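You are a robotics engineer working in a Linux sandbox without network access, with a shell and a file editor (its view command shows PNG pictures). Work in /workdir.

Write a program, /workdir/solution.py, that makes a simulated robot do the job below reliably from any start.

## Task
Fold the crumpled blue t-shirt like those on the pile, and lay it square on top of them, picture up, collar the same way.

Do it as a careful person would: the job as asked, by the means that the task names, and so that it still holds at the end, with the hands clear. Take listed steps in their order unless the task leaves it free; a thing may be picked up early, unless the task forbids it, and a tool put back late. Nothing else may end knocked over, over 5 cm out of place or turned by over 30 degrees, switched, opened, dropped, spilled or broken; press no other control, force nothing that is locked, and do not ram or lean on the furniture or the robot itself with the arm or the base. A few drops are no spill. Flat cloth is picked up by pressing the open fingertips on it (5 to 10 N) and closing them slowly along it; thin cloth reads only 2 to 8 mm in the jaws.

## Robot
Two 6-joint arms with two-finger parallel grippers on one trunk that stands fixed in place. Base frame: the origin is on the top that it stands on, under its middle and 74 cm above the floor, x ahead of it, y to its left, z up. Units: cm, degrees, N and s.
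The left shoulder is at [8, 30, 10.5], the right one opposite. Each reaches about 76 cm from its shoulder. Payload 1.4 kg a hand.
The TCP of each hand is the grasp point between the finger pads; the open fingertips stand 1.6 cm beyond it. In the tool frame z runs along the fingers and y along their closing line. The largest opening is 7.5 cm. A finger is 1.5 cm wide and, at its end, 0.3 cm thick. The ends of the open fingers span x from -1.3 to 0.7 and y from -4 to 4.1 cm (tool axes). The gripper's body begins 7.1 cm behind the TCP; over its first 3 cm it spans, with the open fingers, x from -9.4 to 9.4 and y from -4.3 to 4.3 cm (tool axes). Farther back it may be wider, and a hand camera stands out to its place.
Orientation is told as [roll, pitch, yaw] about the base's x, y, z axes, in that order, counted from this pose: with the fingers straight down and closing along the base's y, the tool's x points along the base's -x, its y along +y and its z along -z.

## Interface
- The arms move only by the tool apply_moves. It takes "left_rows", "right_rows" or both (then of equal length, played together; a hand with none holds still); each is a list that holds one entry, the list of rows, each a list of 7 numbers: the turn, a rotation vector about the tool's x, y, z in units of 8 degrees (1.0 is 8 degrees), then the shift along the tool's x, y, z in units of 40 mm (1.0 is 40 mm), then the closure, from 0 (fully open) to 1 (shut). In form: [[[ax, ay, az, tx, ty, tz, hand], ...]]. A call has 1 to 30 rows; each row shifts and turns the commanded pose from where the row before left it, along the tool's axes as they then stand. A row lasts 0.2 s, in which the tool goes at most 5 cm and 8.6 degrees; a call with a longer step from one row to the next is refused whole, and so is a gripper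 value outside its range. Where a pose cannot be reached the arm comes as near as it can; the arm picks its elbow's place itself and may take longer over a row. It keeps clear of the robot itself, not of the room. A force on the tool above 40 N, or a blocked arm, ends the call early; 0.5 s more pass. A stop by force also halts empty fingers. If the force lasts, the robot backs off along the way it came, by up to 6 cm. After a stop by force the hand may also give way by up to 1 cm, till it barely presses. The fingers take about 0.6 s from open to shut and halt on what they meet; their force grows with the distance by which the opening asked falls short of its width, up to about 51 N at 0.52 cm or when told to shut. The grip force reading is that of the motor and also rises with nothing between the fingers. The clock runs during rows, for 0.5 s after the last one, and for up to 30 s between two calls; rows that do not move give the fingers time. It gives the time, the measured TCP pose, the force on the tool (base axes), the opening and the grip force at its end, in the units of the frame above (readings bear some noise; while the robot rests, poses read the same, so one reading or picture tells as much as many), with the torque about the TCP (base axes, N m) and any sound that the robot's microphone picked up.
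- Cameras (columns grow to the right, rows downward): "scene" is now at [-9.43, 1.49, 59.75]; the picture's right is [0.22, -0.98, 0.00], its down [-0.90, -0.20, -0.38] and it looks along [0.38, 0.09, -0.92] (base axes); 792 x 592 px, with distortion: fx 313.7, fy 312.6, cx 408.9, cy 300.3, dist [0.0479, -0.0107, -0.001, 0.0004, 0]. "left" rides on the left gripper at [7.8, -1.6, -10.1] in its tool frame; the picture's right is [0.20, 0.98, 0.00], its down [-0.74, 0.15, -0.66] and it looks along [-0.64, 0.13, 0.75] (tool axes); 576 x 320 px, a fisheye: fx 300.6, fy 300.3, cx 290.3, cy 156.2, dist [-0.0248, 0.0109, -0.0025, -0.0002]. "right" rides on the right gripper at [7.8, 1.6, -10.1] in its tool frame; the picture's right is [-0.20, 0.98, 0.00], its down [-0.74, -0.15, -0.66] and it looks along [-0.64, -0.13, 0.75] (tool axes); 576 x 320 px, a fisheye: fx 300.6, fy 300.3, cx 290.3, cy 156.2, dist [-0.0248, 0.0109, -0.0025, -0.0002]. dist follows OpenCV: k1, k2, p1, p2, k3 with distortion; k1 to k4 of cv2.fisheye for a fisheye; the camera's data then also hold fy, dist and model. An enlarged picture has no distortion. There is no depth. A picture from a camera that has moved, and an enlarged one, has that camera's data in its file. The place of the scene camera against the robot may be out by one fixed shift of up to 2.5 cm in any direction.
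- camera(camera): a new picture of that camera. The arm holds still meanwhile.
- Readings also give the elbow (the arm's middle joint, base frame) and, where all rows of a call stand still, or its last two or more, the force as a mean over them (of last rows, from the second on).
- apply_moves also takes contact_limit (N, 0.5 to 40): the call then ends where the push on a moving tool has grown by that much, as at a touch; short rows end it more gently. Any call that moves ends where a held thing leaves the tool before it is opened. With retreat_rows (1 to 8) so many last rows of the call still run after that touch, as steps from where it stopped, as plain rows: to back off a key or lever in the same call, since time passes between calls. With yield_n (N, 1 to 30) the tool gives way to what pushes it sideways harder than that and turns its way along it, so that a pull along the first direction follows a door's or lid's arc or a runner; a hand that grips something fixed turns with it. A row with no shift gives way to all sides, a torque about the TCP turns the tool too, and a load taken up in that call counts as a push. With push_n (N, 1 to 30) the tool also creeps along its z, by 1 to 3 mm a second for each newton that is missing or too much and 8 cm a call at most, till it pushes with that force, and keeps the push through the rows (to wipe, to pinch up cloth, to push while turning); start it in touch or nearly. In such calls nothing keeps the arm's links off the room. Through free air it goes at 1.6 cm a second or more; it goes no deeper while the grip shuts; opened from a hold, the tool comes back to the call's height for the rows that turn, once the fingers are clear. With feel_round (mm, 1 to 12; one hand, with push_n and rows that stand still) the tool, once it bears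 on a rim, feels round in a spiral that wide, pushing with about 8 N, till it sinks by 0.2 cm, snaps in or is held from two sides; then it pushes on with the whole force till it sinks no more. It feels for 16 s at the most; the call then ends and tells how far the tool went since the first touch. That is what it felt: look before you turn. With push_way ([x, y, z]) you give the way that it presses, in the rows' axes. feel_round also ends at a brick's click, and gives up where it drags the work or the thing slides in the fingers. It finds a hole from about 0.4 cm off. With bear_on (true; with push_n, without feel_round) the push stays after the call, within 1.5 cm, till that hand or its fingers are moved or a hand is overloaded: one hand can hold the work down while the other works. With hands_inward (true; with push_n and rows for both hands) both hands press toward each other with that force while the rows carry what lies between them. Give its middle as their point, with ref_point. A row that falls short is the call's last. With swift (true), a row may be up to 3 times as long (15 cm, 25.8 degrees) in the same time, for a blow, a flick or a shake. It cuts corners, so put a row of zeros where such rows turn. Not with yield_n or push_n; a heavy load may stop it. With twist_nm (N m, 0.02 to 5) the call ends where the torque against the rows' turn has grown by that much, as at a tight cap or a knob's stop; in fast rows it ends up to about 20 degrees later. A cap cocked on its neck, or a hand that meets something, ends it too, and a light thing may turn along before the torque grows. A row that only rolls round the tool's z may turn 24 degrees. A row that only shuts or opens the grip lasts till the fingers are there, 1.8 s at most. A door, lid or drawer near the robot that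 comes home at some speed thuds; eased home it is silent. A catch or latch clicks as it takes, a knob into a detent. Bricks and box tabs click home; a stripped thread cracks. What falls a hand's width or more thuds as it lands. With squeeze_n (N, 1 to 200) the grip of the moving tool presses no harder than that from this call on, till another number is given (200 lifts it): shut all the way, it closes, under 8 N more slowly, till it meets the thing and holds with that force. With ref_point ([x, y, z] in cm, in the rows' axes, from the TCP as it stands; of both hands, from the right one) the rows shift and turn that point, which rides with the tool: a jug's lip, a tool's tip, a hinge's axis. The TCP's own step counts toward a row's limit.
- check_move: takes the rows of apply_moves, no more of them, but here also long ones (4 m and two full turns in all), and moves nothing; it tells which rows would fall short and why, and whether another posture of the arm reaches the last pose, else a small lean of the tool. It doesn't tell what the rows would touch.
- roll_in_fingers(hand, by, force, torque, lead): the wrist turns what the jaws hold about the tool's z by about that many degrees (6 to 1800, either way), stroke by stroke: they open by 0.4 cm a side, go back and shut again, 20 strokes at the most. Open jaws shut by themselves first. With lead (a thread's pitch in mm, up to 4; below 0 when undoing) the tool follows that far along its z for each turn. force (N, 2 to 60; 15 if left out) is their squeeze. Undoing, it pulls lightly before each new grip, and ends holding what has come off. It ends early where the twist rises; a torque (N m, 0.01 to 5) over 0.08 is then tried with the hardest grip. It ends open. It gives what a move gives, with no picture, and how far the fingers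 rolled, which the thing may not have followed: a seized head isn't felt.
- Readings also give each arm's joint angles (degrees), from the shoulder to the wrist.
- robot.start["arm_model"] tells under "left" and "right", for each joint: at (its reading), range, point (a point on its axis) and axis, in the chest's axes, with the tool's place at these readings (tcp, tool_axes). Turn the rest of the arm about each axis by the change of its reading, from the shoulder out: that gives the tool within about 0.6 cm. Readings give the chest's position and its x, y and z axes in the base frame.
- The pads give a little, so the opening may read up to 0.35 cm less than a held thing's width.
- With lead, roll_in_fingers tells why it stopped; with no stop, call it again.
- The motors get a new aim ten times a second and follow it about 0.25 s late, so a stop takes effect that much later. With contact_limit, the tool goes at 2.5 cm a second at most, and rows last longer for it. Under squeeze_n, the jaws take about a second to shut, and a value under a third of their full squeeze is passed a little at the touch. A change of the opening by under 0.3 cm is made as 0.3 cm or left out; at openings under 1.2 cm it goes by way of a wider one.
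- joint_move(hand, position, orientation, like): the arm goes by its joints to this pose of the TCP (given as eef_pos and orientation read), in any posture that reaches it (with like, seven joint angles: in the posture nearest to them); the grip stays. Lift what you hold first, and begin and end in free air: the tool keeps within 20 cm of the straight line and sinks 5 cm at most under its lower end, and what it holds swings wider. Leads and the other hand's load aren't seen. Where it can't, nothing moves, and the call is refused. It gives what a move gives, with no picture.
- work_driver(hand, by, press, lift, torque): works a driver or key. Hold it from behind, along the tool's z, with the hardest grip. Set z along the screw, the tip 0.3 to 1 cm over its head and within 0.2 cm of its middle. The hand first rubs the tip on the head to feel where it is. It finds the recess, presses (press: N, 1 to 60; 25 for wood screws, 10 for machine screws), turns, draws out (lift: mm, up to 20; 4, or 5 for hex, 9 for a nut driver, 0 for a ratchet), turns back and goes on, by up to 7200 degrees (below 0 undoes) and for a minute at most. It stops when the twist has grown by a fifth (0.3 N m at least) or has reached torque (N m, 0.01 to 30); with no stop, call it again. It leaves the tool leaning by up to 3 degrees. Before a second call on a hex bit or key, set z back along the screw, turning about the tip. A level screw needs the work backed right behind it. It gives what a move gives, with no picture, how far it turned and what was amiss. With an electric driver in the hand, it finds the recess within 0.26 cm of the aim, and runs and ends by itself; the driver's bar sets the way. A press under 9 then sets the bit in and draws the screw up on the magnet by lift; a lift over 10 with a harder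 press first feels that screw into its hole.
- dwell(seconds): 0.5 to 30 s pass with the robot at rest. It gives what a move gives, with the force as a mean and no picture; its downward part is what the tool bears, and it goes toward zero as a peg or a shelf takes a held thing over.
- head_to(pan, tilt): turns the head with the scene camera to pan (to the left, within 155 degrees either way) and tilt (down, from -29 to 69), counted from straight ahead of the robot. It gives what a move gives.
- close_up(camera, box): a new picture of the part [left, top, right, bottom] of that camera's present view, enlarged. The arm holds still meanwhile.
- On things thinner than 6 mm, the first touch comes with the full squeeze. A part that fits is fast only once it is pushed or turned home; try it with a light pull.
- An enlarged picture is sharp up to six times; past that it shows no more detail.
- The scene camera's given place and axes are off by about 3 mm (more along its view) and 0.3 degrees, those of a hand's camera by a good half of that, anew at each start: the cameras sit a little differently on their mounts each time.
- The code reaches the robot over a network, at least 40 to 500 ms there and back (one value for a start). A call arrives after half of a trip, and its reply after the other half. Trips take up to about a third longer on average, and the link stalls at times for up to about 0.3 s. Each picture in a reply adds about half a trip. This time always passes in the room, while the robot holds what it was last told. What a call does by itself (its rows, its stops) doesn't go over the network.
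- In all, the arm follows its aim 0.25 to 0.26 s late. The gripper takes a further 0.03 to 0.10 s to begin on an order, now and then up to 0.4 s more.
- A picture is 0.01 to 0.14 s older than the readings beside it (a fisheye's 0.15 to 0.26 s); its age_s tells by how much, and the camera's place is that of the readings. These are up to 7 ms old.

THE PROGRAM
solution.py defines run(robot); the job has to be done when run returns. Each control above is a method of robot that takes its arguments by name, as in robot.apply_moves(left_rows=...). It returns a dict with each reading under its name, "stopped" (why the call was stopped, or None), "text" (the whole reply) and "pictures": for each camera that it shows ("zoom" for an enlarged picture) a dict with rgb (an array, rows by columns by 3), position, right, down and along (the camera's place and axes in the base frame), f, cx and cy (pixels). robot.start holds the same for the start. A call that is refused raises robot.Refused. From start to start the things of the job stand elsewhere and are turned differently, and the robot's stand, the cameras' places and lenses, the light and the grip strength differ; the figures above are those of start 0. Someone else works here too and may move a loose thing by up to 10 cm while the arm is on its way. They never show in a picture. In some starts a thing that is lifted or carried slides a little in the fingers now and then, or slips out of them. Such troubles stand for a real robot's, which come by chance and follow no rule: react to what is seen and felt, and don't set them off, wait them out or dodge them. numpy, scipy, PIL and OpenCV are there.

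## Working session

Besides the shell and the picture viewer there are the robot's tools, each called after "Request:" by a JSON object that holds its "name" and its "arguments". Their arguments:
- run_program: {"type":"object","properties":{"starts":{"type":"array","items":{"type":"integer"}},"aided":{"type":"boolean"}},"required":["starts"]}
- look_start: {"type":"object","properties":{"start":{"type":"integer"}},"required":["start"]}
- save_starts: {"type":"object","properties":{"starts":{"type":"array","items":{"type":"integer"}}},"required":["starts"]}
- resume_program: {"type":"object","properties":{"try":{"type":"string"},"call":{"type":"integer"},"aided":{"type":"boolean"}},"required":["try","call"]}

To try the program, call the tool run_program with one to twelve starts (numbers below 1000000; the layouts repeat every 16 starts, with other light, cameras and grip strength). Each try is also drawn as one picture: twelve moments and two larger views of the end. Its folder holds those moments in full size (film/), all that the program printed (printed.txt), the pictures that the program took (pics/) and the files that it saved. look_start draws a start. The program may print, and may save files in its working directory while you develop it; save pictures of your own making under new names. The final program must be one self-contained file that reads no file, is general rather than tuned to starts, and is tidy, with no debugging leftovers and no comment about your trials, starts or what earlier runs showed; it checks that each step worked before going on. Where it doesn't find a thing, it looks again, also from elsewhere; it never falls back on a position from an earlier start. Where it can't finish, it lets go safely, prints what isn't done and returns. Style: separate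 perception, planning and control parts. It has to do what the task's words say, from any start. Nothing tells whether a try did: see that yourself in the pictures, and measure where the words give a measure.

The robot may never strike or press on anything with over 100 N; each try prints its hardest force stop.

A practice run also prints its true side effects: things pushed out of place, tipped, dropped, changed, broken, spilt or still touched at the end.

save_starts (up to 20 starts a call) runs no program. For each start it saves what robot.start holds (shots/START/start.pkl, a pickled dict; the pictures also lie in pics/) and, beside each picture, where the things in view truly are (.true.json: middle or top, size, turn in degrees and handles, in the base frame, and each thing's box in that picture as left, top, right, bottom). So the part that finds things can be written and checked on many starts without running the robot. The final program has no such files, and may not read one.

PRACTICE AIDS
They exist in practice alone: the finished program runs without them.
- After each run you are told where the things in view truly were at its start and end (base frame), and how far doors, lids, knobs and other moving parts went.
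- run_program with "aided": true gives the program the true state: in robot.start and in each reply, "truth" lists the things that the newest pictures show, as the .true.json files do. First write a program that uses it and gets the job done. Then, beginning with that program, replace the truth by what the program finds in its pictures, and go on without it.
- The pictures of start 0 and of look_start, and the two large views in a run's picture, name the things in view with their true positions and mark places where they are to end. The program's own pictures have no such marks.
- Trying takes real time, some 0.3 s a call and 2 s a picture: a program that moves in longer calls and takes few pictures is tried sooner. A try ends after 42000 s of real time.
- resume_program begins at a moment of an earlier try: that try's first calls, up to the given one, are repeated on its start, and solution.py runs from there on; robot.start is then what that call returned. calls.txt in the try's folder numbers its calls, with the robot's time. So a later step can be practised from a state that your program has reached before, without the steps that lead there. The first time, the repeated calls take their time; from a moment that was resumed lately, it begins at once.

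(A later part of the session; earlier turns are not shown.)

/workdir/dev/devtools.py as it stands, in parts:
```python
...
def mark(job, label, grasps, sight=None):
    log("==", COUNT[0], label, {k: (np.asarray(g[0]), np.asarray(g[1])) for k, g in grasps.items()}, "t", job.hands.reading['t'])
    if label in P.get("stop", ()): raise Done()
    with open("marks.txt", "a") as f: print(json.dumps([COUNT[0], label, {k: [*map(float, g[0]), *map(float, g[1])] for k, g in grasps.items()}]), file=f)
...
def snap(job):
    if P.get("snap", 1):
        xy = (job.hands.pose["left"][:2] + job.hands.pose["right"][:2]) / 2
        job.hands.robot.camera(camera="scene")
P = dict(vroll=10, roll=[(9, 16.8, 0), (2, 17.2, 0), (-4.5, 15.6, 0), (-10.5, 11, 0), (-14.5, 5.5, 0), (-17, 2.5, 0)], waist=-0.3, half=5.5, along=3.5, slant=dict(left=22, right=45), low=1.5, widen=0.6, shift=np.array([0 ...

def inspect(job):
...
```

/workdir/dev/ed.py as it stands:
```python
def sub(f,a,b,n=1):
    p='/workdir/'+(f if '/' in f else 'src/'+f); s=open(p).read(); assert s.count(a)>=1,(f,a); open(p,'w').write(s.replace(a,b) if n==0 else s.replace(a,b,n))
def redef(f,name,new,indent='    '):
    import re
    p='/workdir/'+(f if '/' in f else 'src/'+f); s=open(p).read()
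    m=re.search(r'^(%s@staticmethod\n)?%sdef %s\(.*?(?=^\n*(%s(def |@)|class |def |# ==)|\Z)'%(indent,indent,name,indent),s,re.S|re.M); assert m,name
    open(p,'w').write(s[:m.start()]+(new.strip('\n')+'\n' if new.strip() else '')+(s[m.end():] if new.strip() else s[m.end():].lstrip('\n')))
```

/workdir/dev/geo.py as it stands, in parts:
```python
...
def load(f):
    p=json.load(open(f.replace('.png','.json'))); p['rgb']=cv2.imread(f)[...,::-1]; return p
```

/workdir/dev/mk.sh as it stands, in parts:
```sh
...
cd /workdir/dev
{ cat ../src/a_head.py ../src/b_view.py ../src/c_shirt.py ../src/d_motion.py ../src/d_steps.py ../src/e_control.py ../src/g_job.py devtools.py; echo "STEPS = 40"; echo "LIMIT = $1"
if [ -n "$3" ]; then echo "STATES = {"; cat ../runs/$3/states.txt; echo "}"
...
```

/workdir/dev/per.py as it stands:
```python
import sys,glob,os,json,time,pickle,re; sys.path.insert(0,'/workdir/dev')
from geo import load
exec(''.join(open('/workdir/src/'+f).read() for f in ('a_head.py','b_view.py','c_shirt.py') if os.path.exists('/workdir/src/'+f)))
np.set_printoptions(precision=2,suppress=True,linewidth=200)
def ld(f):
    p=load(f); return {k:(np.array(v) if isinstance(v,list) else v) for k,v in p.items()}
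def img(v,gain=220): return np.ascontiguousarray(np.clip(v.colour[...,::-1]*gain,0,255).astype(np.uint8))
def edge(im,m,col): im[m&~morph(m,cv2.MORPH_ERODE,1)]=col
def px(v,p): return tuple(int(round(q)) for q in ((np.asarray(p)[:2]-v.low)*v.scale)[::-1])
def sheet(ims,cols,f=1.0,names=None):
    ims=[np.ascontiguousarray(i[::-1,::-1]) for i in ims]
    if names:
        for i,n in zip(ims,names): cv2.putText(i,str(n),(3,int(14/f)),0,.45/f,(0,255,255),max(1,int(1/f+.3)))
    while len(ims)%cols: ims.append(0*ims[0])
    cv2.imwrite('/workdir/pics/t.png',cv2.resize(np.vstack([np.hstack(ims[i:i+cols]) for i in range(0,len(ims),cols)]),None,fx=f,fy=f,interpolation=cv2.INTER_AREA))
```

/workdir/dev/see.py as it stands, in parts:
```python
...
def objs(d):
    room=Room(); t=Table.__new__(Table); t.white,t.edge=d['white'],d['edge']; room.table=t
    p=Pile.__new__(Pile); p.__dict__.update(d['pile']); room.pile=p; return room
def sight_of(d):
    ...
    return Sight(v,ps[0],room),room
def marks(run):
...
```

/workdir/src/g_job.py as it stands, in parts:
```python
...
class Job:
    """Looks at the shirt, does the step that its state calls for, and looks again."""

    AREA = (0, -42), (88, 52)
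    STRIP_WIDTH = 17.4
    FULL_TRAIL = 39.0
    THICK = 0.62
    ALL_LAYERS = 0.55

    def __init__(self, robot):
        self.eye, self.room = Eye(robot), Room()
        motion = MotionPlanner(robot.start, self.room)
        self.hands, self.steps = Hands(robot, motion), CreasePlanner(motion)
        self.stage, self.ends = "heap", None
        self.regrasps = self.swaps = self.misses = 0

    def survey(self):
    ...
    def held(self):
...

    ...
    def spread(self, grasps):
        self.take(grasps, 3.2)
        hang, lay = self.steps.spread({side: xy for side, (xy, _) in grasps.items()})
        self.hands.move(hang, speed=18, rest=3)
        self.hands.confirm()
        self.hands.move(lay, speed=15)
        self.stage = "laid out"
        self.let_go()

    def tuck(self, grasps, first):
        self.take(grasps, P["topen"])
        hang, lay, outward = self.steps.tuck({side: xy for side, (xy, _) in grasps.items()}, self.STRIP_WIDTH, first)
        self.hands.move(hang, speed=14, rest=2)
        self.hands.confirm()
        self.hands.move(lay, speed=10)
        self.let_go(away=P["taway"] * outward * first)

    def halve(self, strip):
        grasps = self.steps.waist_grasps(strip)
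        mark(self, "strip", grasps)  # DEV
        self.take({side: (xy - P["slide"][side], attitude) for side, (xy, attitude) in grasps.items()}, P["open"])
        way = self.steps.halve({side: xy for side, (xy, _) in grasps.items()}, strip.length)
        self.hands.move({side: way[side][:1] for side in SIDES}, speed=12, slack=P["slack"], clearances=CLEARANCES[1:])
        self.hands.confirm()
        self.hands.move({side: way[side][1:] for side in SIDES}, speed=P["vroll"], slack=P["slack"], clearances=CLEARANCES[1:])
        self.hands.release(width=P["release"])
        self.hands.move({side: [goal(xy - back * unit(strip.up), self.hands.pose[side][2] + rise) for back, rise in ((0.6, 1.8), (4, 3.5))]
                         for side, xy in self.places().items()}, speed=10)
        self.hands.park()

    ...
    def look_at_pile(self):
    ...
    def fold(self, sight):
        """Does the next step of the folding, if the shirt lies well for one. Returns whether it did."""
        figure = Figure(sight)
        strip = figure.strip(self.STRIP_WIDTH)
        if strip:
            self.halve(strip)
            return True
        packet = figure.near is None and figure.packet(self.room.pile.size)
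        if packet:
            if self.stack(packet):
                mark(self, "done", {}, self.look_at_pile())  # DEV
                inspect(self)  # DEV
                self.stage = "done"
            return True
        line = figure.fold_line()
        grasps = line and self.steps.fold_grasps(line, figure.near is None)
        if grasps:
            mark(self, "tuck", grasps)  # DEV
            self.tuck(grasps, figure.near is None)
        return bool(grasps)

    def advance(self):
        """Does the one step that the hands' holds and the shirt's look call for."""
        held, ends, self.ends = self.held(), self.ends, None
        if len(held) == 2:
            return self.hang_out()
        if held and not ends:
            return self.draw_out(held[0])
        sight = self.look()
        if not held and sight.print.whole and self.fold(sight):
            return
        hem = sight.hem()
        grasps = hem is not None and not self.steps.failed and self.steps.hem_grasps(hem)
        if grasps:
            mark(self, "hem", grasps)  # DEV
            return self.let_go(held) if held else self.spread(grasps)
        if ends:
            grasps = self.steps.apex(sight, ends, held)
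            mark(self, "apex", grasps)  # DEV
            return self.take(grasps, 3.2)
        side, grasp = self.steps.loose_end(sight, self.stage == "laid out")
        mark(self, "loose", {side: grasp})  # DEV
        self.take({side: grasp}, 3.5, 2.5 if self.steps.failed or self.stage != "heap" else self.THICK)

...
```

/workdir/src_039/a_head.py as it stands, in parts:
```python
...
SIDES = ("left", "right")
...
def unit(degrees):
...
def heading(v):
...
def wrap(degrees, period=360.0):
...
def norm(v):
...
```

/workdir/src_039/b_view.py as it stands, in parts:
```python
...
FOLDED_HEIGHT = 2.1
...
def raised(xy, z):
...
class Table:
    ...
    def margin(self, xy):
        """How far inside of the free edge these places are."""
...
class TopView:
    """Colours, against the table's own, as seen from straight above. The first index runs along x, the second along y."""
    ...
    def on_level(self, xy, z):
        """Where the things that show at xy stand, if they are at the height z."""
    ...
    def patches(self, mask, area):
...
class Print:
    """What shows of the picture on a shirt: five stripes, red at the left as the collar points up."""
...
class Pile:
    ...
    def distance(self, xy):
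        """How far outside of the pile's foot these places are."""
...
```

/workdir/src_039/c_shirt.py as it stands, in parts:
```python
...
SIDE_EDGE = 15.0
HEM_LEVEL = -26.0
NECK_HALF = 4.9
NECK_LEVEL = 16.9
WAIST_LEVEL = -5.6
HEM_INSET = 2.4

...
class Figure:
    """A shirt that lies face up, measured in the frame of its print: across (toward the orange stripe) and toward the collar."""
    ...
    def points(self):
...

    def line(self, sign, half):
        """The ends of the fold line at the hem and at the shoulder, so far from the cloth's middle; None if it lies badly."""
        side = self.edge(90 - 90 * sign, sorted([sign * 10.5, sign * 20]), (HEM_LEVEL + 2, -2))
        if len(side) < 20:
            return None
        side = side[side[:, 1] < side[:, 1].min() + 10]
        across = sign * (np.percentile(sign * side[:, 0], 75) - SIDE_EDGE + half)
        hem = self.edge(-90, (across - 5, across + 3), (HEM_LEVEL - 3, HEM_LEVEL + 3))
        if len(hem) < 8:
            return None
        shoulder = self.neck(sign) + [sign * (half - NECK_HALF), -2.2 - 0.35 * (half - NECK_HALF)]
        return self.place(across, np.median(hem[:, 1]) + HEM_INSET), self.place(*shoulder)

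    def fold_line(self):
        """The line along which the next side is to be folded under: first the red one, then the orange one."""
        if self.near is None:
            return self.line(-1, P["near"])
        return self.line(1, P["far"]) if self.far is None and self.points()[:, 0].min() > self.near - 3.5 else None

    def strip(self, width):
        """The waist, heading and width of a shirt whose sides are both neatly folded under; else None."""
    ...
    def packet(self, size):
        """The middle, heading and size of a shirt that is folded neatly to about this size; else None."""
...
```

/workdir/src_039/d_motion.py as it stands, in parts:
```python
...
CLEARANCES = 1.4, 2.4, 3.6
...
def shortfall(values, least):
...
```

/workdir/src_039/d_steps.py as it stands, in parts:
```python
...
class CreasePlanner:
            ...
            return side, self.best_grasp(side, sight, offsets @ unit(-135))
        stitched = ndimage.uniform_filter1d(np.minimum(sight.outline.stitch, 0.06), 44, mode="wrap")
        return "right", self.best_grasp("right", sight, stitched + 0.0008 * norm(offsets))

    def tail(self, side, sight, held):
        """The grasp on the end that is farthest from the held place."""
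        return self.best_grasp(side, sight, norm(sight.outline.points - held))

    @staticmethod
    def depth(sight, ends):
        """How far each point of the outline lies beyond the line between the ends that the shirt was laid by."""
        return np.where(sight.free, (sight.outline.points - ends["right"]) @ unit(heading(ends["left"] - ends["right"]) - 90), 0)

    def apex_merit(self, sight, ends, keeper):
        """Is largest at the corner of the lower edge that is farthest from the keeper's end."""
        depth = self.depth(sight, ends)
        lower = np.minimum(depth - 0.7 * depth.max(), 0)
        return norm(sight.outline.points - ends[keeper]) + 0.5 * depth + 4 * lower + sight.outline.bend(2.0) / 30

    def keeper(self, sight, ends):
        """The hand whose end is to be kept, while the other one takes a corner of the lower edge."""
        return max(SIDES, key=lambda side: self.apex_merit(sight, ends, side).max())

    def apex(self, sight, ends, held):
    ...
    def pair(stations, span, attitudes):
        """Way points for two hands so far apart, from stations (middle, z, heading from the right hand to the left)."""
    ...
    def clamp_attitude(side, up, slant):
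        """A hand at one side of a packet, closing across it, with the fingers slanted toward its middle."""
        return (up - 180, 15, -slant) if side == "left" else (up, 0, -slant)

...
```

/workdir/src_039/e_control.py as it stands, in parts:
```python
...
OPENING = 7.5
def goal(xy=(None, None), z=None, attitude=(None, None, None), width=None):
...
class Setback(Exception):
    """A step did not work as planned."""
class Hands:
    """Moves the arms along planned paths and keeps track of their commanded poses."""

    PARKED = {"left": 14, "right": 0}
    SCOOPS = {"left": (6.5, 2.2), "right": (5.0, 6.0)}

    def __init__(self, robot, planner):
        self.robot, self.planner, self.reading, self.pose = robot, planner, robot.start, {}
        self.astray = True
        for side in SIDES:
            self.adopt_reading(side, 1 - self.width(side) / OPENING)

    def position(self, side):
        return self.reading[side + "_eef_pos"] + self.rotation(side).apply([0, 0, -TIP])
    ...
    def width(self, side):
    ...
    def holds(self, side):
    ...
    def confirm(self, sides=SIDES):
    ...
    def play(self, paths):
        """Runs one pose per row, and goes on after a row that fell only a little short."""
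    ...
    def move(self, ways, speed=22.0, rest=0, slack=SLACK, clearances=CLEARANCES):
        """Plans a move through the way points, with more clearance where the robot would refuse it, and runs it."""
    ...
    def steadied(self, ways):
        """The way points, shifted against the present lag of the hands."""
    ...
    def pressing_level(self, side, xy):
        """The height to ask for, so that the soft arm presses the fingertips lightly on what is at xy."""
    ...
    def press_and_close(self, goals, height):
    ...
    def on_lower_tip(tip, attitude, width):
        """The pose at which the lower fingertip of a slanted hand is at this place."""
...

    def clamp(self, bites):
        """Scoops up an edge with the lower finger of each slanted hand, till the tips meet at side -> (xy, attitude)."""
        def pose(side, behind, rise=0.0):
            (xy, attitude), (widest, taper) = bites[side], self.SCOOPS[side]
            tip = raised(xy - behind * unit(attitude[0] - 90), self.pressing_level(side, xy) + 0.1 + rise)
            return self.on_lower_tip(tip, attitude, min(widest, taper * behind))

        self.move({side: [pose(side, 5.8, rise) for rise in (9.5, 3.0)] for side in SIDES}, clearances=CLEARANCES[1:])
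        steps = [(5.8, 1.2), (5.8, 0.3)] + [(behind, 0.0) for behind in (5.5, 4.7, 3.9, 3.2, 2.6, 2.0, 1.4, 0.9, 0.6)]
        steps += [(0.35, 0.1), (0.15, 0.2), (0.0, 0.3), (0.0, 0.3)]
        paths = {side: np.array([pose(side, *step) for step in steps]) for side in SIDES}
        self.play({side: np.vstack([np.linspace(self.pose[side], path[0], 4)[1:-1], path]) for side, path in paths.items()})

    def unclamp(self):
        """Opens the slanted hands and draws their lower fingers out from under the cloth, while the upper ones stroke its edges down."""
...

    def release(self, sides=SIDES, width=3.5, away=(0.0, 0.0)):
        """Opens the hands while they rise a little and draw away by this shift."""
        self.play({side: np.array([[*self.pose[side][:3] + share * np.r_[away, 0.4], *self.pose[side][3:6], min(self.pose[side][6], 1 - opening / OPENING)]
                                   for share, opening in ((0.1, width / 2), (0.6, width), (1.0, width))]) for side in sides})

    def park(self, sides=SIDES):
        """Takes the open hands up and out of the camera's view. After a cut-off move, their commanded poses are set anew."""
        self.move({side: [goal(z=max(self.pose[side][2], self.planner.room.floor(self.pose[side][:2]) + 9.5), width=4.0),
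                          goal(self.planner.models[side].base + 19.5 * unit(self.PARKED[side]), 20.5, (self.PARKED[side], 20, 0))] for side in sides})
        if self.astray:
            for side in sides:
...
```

View /workdir/pics/t.png

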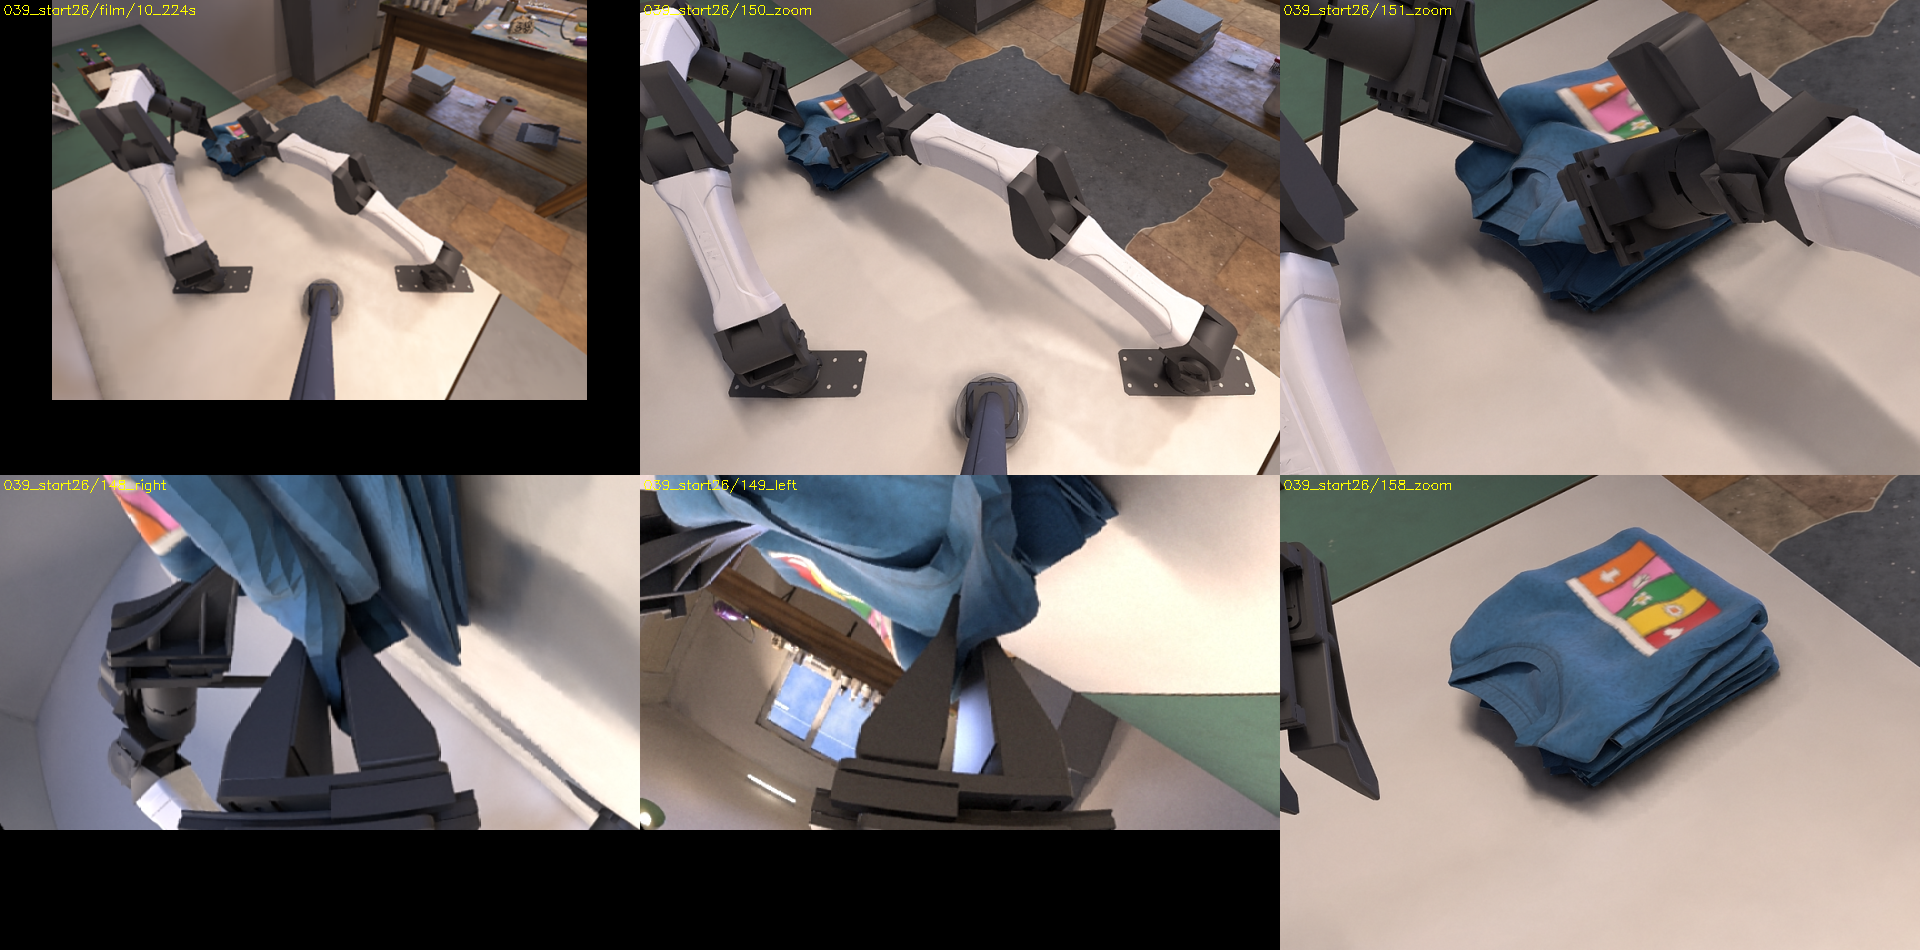

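```bash
cd /workdir; grep -h "   strip" runs/039_*/log.txt; cp -r src src_039b 2>/dev/null; cat > /tmp/wd.py <<'E'
import sys
sys.argv=sys.argv[:1]
src=open('/workdir/dev/see.py').read().split("if __name__")[0]; exec(src)
P={}
for f in ['17/look09','18/look09','19/look09','20/look09','22/look15','24/look07','26/look09','30/look09']:
    d=pickle.load(open(f'/workdir/runs/039_start{f}.pkl','rb')); s,room=sight_of(d); F=Figure(s); p=F.points()
    print(f, [ (round(p[abs(p[:,1]-a)<.5,0].min(),1).item(),round(p[abs(p[:,1]-a)<.5,0].max(),1).item()) for a in (-24,-15,-6,3,11)])
E
python3 /tmp/wd.py; python3 - <<'E'
import json,glob
for n in (0,1,8,13):
    t=json.load(open(glob.glob(f'/workdir/shots/{n}/pics/*scene.true.json')[0]))
    t=t['things'] if isinstance(t,dict) else t
    for x in t: print(n,{k:v for k,v in x.items() if k!='box'})
E
```

```text
   strip [ -7.7   9.1 -26.1  16.4   2. ]
   strip [ -8.6   8.4 -27.   16.9   1.4]
   strip [ -8.5   8.7 -26.6  16.7   1.1]
   strip [ -8.4   7.9 -26.5  16.4   1.4]
   strip [ -7.7   9.1 -26.9  16.4   1.5]
   strip [ -7.3   8.7 -27.2  16.8   1.5]
   strip [ -7.5   8.1 -27.4  16.3   1.8]
   strip [ -7.1  10.2 -26.7  16.1   3.8]
   strip [ -8.7   7.9 -27.   16.7   1.1]
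   strip [ -8.    8.7 -25.8  16.4   1.9]
   strip [ -7.3   8.9 -27.2  16.6   1.3]
17/look09 [(-8.8, 9.5), (-8.8, 8.7), (-8.5, 8.4), (-8.4, 8.3), (-8.3, 8.5)]
18/look09 [(-8.4, 9.1), (-8.7, 8.8), (-8.4, 8.4), (-8.4, 8.7), (-8.4, 8.5)]
19/look09 [(-8.1, 8.2), (-8.4, 8.1), (-8.5, 7.1), (-8.3, 7.8), (-8.6, 9.2)]
20/look09 [(-8.1, 10.2), (-7.8, 9.2), (-7.7, 8.4), (-7.7, 9.0), (-7.4, 9.5)]
22/look15 [(-7.8, 9.9), (-7.3, 8.9), (-7.3, 8.4), (-7.3, 8.7), (-7.4, 9.4)]
24/look07 [(-8.1, 9.4), (-7.8, 8.2), (-7.5, 8.1), (-7.4, 8.1), (-7.7, 8.4)]
26/look09 [(-9.3, 8.8), (-8.8, 8.1), (-8.7, 7.6), (-8.6, 8.0), (-8.8, 8.4)]
30/look09 [(-8.0, 9.8), (-7.4, 9.1), (-7.1, 8.9), (-7.1, 8.6), (-7.3, 9.2)]
0 {'name': 'blue t-shirt', 'centre': [20.4, -3.6, 2.4], 'corners': [[22.0, 8.1, 0.2], [9.4, -8.8, 2.7], [16.7, -16.0, 1.2], [30.7, -0.5, 1.2]], 'top_z': 6.8, 'own_corners': [[18.2, -5.6, 0.1], [20.7, -5.6, 0.1], [23.6, 0.8, 0.1], [22.9, -11.4, 0.7]], 'lies_open': 0.23, 'neck': [17.5, 1.7, 1.0]}
0 {'name': 'folded blue t-shirt', 'centre': [42.7, 21.7, 3.1], 'size': [18.9, 22.9, 2.1], 'yaw': 46.0, 'tilt': 0, 'foot_top_z': [2.1, 4.2]}
0 {'name': 'folded blue t-shirt', 'centre': [43.3, 22.2, 1.0], 'size': [18.9, 22.9, 2.1], 'yaw': 44.0, 'tilt': 0, 'foot_top_z': [-0.2, 2.2]}
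1 {'name': 'blue t-shirt', 'centre': [26.2, -1.0, 2.4], 'corners': [[22.8, 10.2, 0.2], [18.3, -10.3, 2.7], [27.9, -13.8, 1.2], [34.2, 6.0, 1.2]], 'top_z': 6.8, 'own_corners': [[25.0, -3.8, 0.1], [27.2, -2.8, 0.1], [27.3, 4.3, 0.1], [31.7, -7.2, 0.7]], 'lies_open': 0.24, 'neck': [21.3, 2.6, 1.0]}
1 {'name': 'folded blue t-shirt', 'centre': [46.2, 25.2, 3.1], 'size': [18.9, 22.9, 2.1], 'yaw': 46.0, 'tilt': 0, 'foot_top_z': [2.1, 4.2]}
1 {'name': 'folded blue t-shirt', 'centre': [46.9, 25.7, 1.0], 'size': [18.9, 22.9, 2.1], 'yaw': 44.0, 'tilt': 0, 'foot_top_z': [-0.2, 2.2]}
8 {'name': 'blue t-shirt', 'centre': [32.6, 6.7, 2.4], 'corners': [[30.3, 18.2, 0.2], [23.9, -1.8, 2.7], [33.2, -6.2, 1.2], [41.3, 12.9, 1.2]], 'top_z': 6.8, 'own_corners': [[31.2, 4.1, 0.1], [33.6, 4.9, 0.1], [34.2, 11.9, 0.1], [37.5, 0.1, 0.7]], 'lies_open': 0.23, 'neck': [28.2, 10.8, 1.0]}
8 {'name': 'folded blue t-shirt', 'centre': [53.3, 32.3, 3.1], 'size': [18.9, 22.9, 2.1], 'yaw': 46.0, 'tilt': 0, 'foot_top_z': [2.1, 4.2]}
8 {'name': 'folded blue t-shirt', 'centre': [54.0, 32.8, 1.0], 'size': [18.9, 22.9, 2.1], 'yaw': 44.0, 'tilt': 0, 'foot_top_z': [-0.2, 2.2]}
13 {'name': 'blue t-shirt', 'centre': [30.7, -16.6, 2.4], 'corners': [[40.8, -10.6, 0.2], [19.8, -11.1, 2.7], [18.7, -21.3, 1.2], [39.5, -22.8, 1.2]], 'top_z': 6.8, 'own_corners': [[27.7, -16.1, 0.1], [29.3, -18.1, 0.1], [36.2, -16.4, 0.1], [26.1, -23.4, 0.7]], 'lies_open': 0.23, 'neck': [33.1, -11.0, 1.0]}
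13 {'name': 'folded blue t-shirt', 'centre': [70.5, -14.9, 3.1], 'size': [18.9, 22.9, 2.1], 'yaw': 1.0, 'tilt': 0, 'foot_top_z': [2.1, 4.2]}
13 {'name': 'folded blue t-shirt', 'centre': [71.3, -15.0, 1.0], 'size': [18.9, 22.9, 2.1], 'yaw': -1.0, 'tilt': 0, 'foot_top_z': [-0.2, 2.2]}
```

```bash
cd /workdir; rm -rf src_039b; diff -r src src_039 && cat > /tmp/e1.py <<'E'
exec(open('/workdir/dev/ed.py').read())
# ---- shirt: tapered fold lines
sub('c_shirt.py','''    def line(self, sign, half):
        """The ends of the fold line at the hem and at the shoulder, so far from the cloth's middle; None if it lies badly."""''',
'''    def line(self, sign, low, high):
        """The ends of the fold line at the hem and at the shoulder, so far from the cloth's middle; None if it lies badly."""''')
sub('c_shirt.py','- SIDE_EDGE + half)','- SIDE_EDGE + low)')
sub('c_shirt.py','[sign * (half - NECK_HALF), -2.2 - 0.35 * (half - NECK_HALF)]','[sign * (high - NECK_HALF), -2.2 - 0.35 * (high - NECK_HALF)]')
sub('c_shirt.py','self.line(-1, P["near"])','self.line(-1, *P["near"])')
sub('c_shirt.py','self.line(1, P["far"])','self.line(1, *P["far"])')
sub('c_shirt.py','HEM_INSET = 2.4','HEM_INSET = 2.7')

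# ---- control
redef('e_control.py','pinch','''
    def pinch(self, grasps, width, thinnest):
        """Presses the open fingertips on the cloth at side -> (xy, attitude) and closes them along it. Returns the places held.

        A hand that catches less than its thinnest hold tries again: harder, wider and a little nearer to the other hand."""
        places, middle, sides = {}, np.mean([xy for xy, _ in grasps.values()], 0), list(grasps)
        for effort in range(3):
            for side in sides:
                xy = grasps[side][0]
                places[side] = xy + 0.7 * effort * (middle - xy) / max(norm(middle - xy), 20.0)
            goals = {side: goal(places[side], self.pressing_level(side, places[side]) - 0.4 * effort, grasps[side][1], min(width + 0.8 * effort, 7.2))
                     for side in sides}
            try:
                if effort:
                    self.unpinch(sides, width)
                self.press_and_close(goals, 3.4 if effort else 9.5)
                sides = [side for side in sides if not self.holds(side) or (effort < 2 and self.width(side) < thinnest.get(side, 0))]
            except Setback as setback:
                if "left the tool" not in str(setback):
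                    raise
            if not sides:
                return places
        raise Setback("the fingers caught no cloth")

    def unpinch(self, sides, width):
        """Opens the fingers along the cloth, which smooths it again."""
        self.play({side: np.array([[*self.pose[side][:2], self.pose[side][2] + 0.2 + 0.05 * k, *self.pose[side][3:6], 1 - k / 4 * width / OPENING]
                                   for k in range(1, 5)]) for side in sides})
''')
redef('e_control.py','clamp','''
    def clamp(self, bites):
        """Scoops up an edge with the lower finger of each slanted hand, till the tips meet at side -> (xy, attitude)."""
        def pose(side, attitude, behind, rise):
            xy, wished = bites[side]
            tip = raised(xy - behind * unit(wished[0] - 90), self.pressing_level(side, xy) + 0.1 + rise)
            return self.on_lower_tip(tip, attitude, min(6.5, 2.2 * behind))

        self.move({side: [pose(side, bites[side][1], 5.8, rise) for rise in (9.5, 3.0)] for side in SIDES}, clearances=CLEARANCES[1:])
        steps = [(5.8, 2.2), (5.8, 1.2), (5.8, 0.3)] + [(behind, 0.0) for behind in (5.5, 4.7, 3.9, 3.2, 2.6, 2.0, 1.4, 0.9, 0.6)]
        steps += [(0.35, 0.1), (0.15, 0.2), (0.0, 0.3), (0.0, 0.3)]
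        self.play({side: np.array([pose(side, self.pose[side][3:6], *step) for step in steps]) for side in SIDES})
''')
sub('e_control.py','''    SCOOPS = {"left": (6.5, 2.2), "right": (5.0, 6.0)}\n''','')
redef('e_control.py','release','''
    def release(self, sides=SIDES, width=3.5, away=(0.0, 0.0)):
        """Opens the hands while they rise a little and draw away by this shift."""
        ways = {side: [(*self.pose[side][:3] + share * np.r_[away, 0.4], *self.pose[side][3:6], min(self.pose[side][6], 1 - opening / OPENING))
                       for share, opening in ((0.1, width / 2), (0.6, width), (1.0, width))] for side in sides}
        if any(away):
            self.move(ways, speed=4)
        else:
            self.play({side: np.array(way) for side, way in ways.items()})
''')

# ---- planning
redef('d_steps.py','halve','''
    def halve(self, places, strip):
        """Lifts a strip by its waist and rolls it over its hem, which stays on the table, till the lower half lies underneath.

        The packet comes to lie so far out that a slanted hand fits between it and the robot, but still on the table."""
        span, middle = norm(places["left"] - places["right"]), (places["left"] + places["right"]) / 2
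        line = heading(places["left"] - places["right"])
        roll = np.multiply(P["roll"], (strip.length / 2 + P["waist"]) / 20.7)
        across, shifts = np.clip(P["out"] - middle[0], 0, 3.5), np.arange(0, 4.1, 0.25)
        corners = middle + (across + strip.width / 2) * unit(line) + (shifts[:, None] + roll[-1, 0] - 1.5) * unit(line + 90)
        middle = middle + across * unit(line) + shifts[np.argmin(shortfall(self.room.table.margin(corners), 0.5) + 0.05 * shifts)] * unit(line + 90)
        return self.pair([(middle + s * unit(line + 90), z, line) for s, z in roll], span + P["stretch"],
                         {"left": (0, P["llean"], 0), "right": (0, P["rlean"], 0)})
''')
sub('d_steps.py','else (up, 0, -slant)','else (up, P["rcl"], -slant)')
redef('d_steps.py','bite','''
    @staticmethod
    def bite(packet, misses):
        """Where the fingertips are to hold all layers of a packet, from its middle: at its sides, short of the hem and the shoulders."""
        length = packet.size[1]
        along = min(length - 2.5, NECK_LEVEL - HEM_LEVEL - length) - P["along"] - length / 2
        return np.array([min(P["half"], packet.size[0] / 2 - 3.2), along]) - misses * np.array([0.4, 1.5])
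''')

# ---- job
redef('g_job.py','take','''
    def take(self, grasps, width, thinnest=None, thickest=2.5):
        """Pinches the cloth and returns the places held. Where that fails, the hands let go and avoid these places next time."""
        try:
            places = self.hands.pinch(grasps, width, thinnest or {})
            if max(self.hands.width(side) for side in grasps) > thickest:
                raise Setback("the fingers caught too many layers")
        except Setback:
            self.steps.failed += [xy for xy, _ in grasps.values()]
            self.hands.release(list(grasps))
            raise
        self.steps.failed.clear()
        return places
''')
sub('g_job.py','''        self.take(grasps, 3.2)
        hang, lay = self.steps.spread({side: xy for side, (xy, _) in grasps.items()})''','''        hang, lay = self.steps.spread(self.take(grasps, 3.2))''')
sub('g_job.py','''        self.take(grasps, P["topen"])
        hang, lay, outward = self.steps.tuck({side: xy for side, (xy, _) in grasps.items()}, self.STRIP_WIDTH, first)''',
'''        places = self.take(grasps, P["topen"], {"right": self.BOTH_LAYERS})
        hang, lay, outward = self.steps.tuck(places, self.STRIP_WIDTH, first)''')
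sub('g_job.py','''        self.take({side: (xy - P["slide"][side], attitude) for side, (xy, attitude) in grasps.items()}, P["open"])
        way = self.steps.halve({side: xy for side, (xy, _) in grasps.items()}, strip.length)''',
'''        self.take({side: (xy - P["slide"][side], attitude) for side, (xy, attitude) in grasps.items()}, P["open"], dict.fromkeys(SIDES, self.BOTH_LAYERS))
        way = self.steps.halve({side: xy for side, (xy, _) in grasps.items()}, strip)''')
sub('g_job.py','self.take({side: grasp}, 3.5, 2.5 if','self.take({side: grasp}, 3.5, thickest=2.5 if')
sub('g_job.py','    ALL_LAYERS = 0.55\n','    BOTH_LAYERS = 0.255\n    ALL_LAYERS = 0.55\n')
redef('g_job.py','stack','''
    def clamp(self, packet, bite):
        """Takes the packet by its sides. Where the hands miss some of its layers, they let go again."""
        clamps = self.steps.clamps(packet, bite)
        mark(self, "packet", clamps)  # DEV
        self.misses += 1
        try:
            self.hands.clamp(clamps)
            snap(self)  # DEV
            if min(self.hands.width(side) for side in SIDES) < self.ALL_LAYERS:
                raise Setback("the fingers missed some layers of the packet")
        except Setback:
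            self.hands.unclamp()
            raise

    def stack(self, packet):
        """Lays the packet on the pile."""
        bite = self.steps.bite(packet, self.misses)
        self.clamp(packet, bite)
        lift, carry, lay = self.steps.stack(packet, bite, P["shift"])
        self.hands.move(lift, speed=12, rest=2)
        self.hands.confirm()
        self.hands.move(carry, speed=P["vcarry"], rest=3)
        self.hands.confirm()
        self.hands.move(self.hands.steadied(lay), speed=P["vlay"], rest=2)
        snap(self)  # DEV
        self.hands.unclamp()
        self.hands.park()
''')
sub('g_job.py','''        packet = figure.near is None and figure.packet(self.room.pile.size)
        if packet:
            if self.stack(packet):
                mark(self, "done", {}, self.look_at_pile())  # DEV
                inspect(self)  # DEV
                self.stage = "done"
            return True''','''        packet = figure.near is None and self.misses < 3 and figure.packet(self.room.pile.size)
        if packet:
            self.stack(packet)
            mark(self, "done", {}, self.look_at_pile())  # DEV
            inspect(self)  # DEV
            self.stage = "done"
            return True''')
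sub('g_job.py','''        self.stage = "laid out"\n''','''        self.stage, self.misses = "laid out", 0\n''')
sub('dev/devtools.py','roll=[(9, 16.8, 0), (2, 17.2, 0), (-4.5, 15.6, 0), (-10.5, 11, 0), (-14.5, 5.5, 0), (-17, 2.5, 0)], waist=-0.3','roll=[(9, 16.8), (2, 17.2), (-4.5, 15.6), (-10.5, 11), (-14.5, 5.5), (-17, 2.5)], out=25.5, rcl=10, waist=-0.1')
sub('dev/devtools.py','slant=dict(left=22, right=45)','slant=dict(left=22, right=28)')
sub('dev/devtools.py','near=6.8, far=8.0','near=(6.9, 7.6), far=(7.5, 8.4)')
sub('dev/devtools.py','topen=4.0','topen=4.6')
sub('dev/devtools.py','right=np.array([0.3, 0.6])','right=np.array([0.3, 0.2])')
E
python3 /tmp/e1.py; sed -n '/def recover/,$p' src/g_job.py | head -8
```

```text
    def recover(self, again):
        """After a setback the empty hands go out of the way; after two in a row, both hands let go."""
        sides = [side for side in SIDES if again or not self.hands.holds(side)]
        if sides:
            self.let_go(sides)


def run(robot):
```

```bash
cd /workdir; grep -l RESULT runs/*/log.txt | tr '\n' ' '; grep -h RESULT runs/03[6789]*/log.txt | cut -c1-200; cat >> src/c_shirt.py <<'E'


class Stacked:
    """The shirt on the pile: where its print lies against that of the pile, and how far any cloth stands out beyond the pile."""

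    def __init__(self, view, pile):
        cloth = min(view.patches(view.cloth, 100), key=lambda patch: norm(view.xy[patch] - pile.centre).min(), default=view.cloth)
        self.print = Print(view, cloth)
        levels = np.linspace(0, view.z, 9)
        self.overhang = np.min([pile.distance(view.on_level(view.xy[cloth], z)) for z in levels], 0).max(initial=0)
        if self.print.whole:
            self.turn = wrap(self.print.up - pile.up)
            self.offset = (self.print.centre - pile.print_centre) @ pile.axes
E
cat > /tmp/st.py <<'E'
import sys
args=sys.argv[1:]; sys.argv=sys.argv[:1]
src=open('/workdir/dev/see.py').read().split("if __name__")[0]; exec(src)
ims=[];names=[]
for pat in args:
  for r in sorted(glob.glob('/workdir/runs/'+pat),key=lambda r:[int(x) for x in re.findall(r'\d+',r)]):
    for k,ms in marks(r).items():
      if not any(l in('done','review') for l,_ in ms): continue
      d=pickle.load(open(f'{r}/look{k:02d}.pkl','rb')); room=objs(d); pile=room.pile; pic,lo,hi=d['pics'][-1]
      v=TopView(pic,room.table,lo,hi,10,pile.height+FOLDED_HEIGHT); S=Stacked(v,pile); t=d['truth']
      print(r[-12:],k,S.print.whole,'over',round(S.overhang,1),*((f'turn {S.turn:.1f} off',S.offset,'size',S.print.size) if S.print.whole else ()), *(() if not t else ('| true c',(np.array(t['centre'][:2])-pile.centre)@pile.axes,'corners',((np.array(t['corners'])[:,:2]-pile.centre)@pile.axes).round(1).tolist(),'top',t['top_z'])))
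      im=img(v,300)
      box=pile.centre+(np.array([[1,1],[1,-1],[-1,-1],[-1,1]])*[9.45,11.45])@pile.axes.T
      cv2.polylines(im,[np.array([px(v,p) for p in box])],True,(0,255,255),1)
      if t:
        for c in t['corners']: cv2.circle(im,px(v,c),3,(0,0,255),-1)
      ims.append(im[40:400,40:400]); names.append(r.split('/')[-1].replace('_start','s')+f'#{k}')
sheet(ims,min(len(ims),5),1.0,names)
E
cp /tmp/st.py dev/st.py; python3 dev/st.py '03[6789]*'
```

```text
runs/029_start2/log.txt runs/030_start1/log.txt runs/030_start11/log.txt runs/030_start12/log.txt runs/030_start14/log.txt runs/030_start3/log.txt runs/030_start4/log.txt runs/030_start9/log.txt runs/034_start4/log.txt runs/035_start0/log.txt runs/035_start11/log.txt runs/035_start2/log.txt runs/035_start8/log.txt runs/035_start9/log.txt runs/037_start5/log.txt runs/039_start26/log.txt runs/039_start28/log.txt RESULT corners [[-6.109710221633583, 11.121614983509742], [-11.203328165499595, -11.102359823934721], [6.2829493445697135, -12.67401463363193], [7.073330002686583, 8.170776044503329]] top 8.3 {'name':
RESULT corners [[9.672102787285926, 9.302106948586484], [-9.429611005004794, 8.715140001126583], [-6.661471589453038, -11.19434025768652], [9.98787495580666, -8.947284491611942]] top 8.4 {'name': 'blu
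RESULT corners [[-3.0831923249522553, 10.764602123742122], [-12.962420758949438, -19.796170863028053], [-4.281621192725765, -21.112878458149652], [9.20633635585269, 9.612436856224997]] top 8.6 {'name'
s/037_start5 3 True over 1.2 turn -5.2 off [-1.85 -1.  ] size [12.18  7.97] | true c [-1.42 -2.09] corners [[-6.1, 11.1], [-11.2, -11.1], [6.3, -12.7], [7.1, 8.2]] top 8.3
/039_start26 12 True over 3.0 turn -2.8 off [2.25 0.69] size [13.12  8.13] | true c [ 0.69 -0.83] corners [[9.7, 9.3], [-9.4, 8.7], [-6.7, -11.2], [10.0, -8.9]] top 8.4
/039_start28 13 False over 7.6 | true c [-2.16 -4.95] corners [[-3.1, 10.8], [-13.0, -19.8], [-4.3, -21.1], [9.2, 9.6]] top 8.6
```

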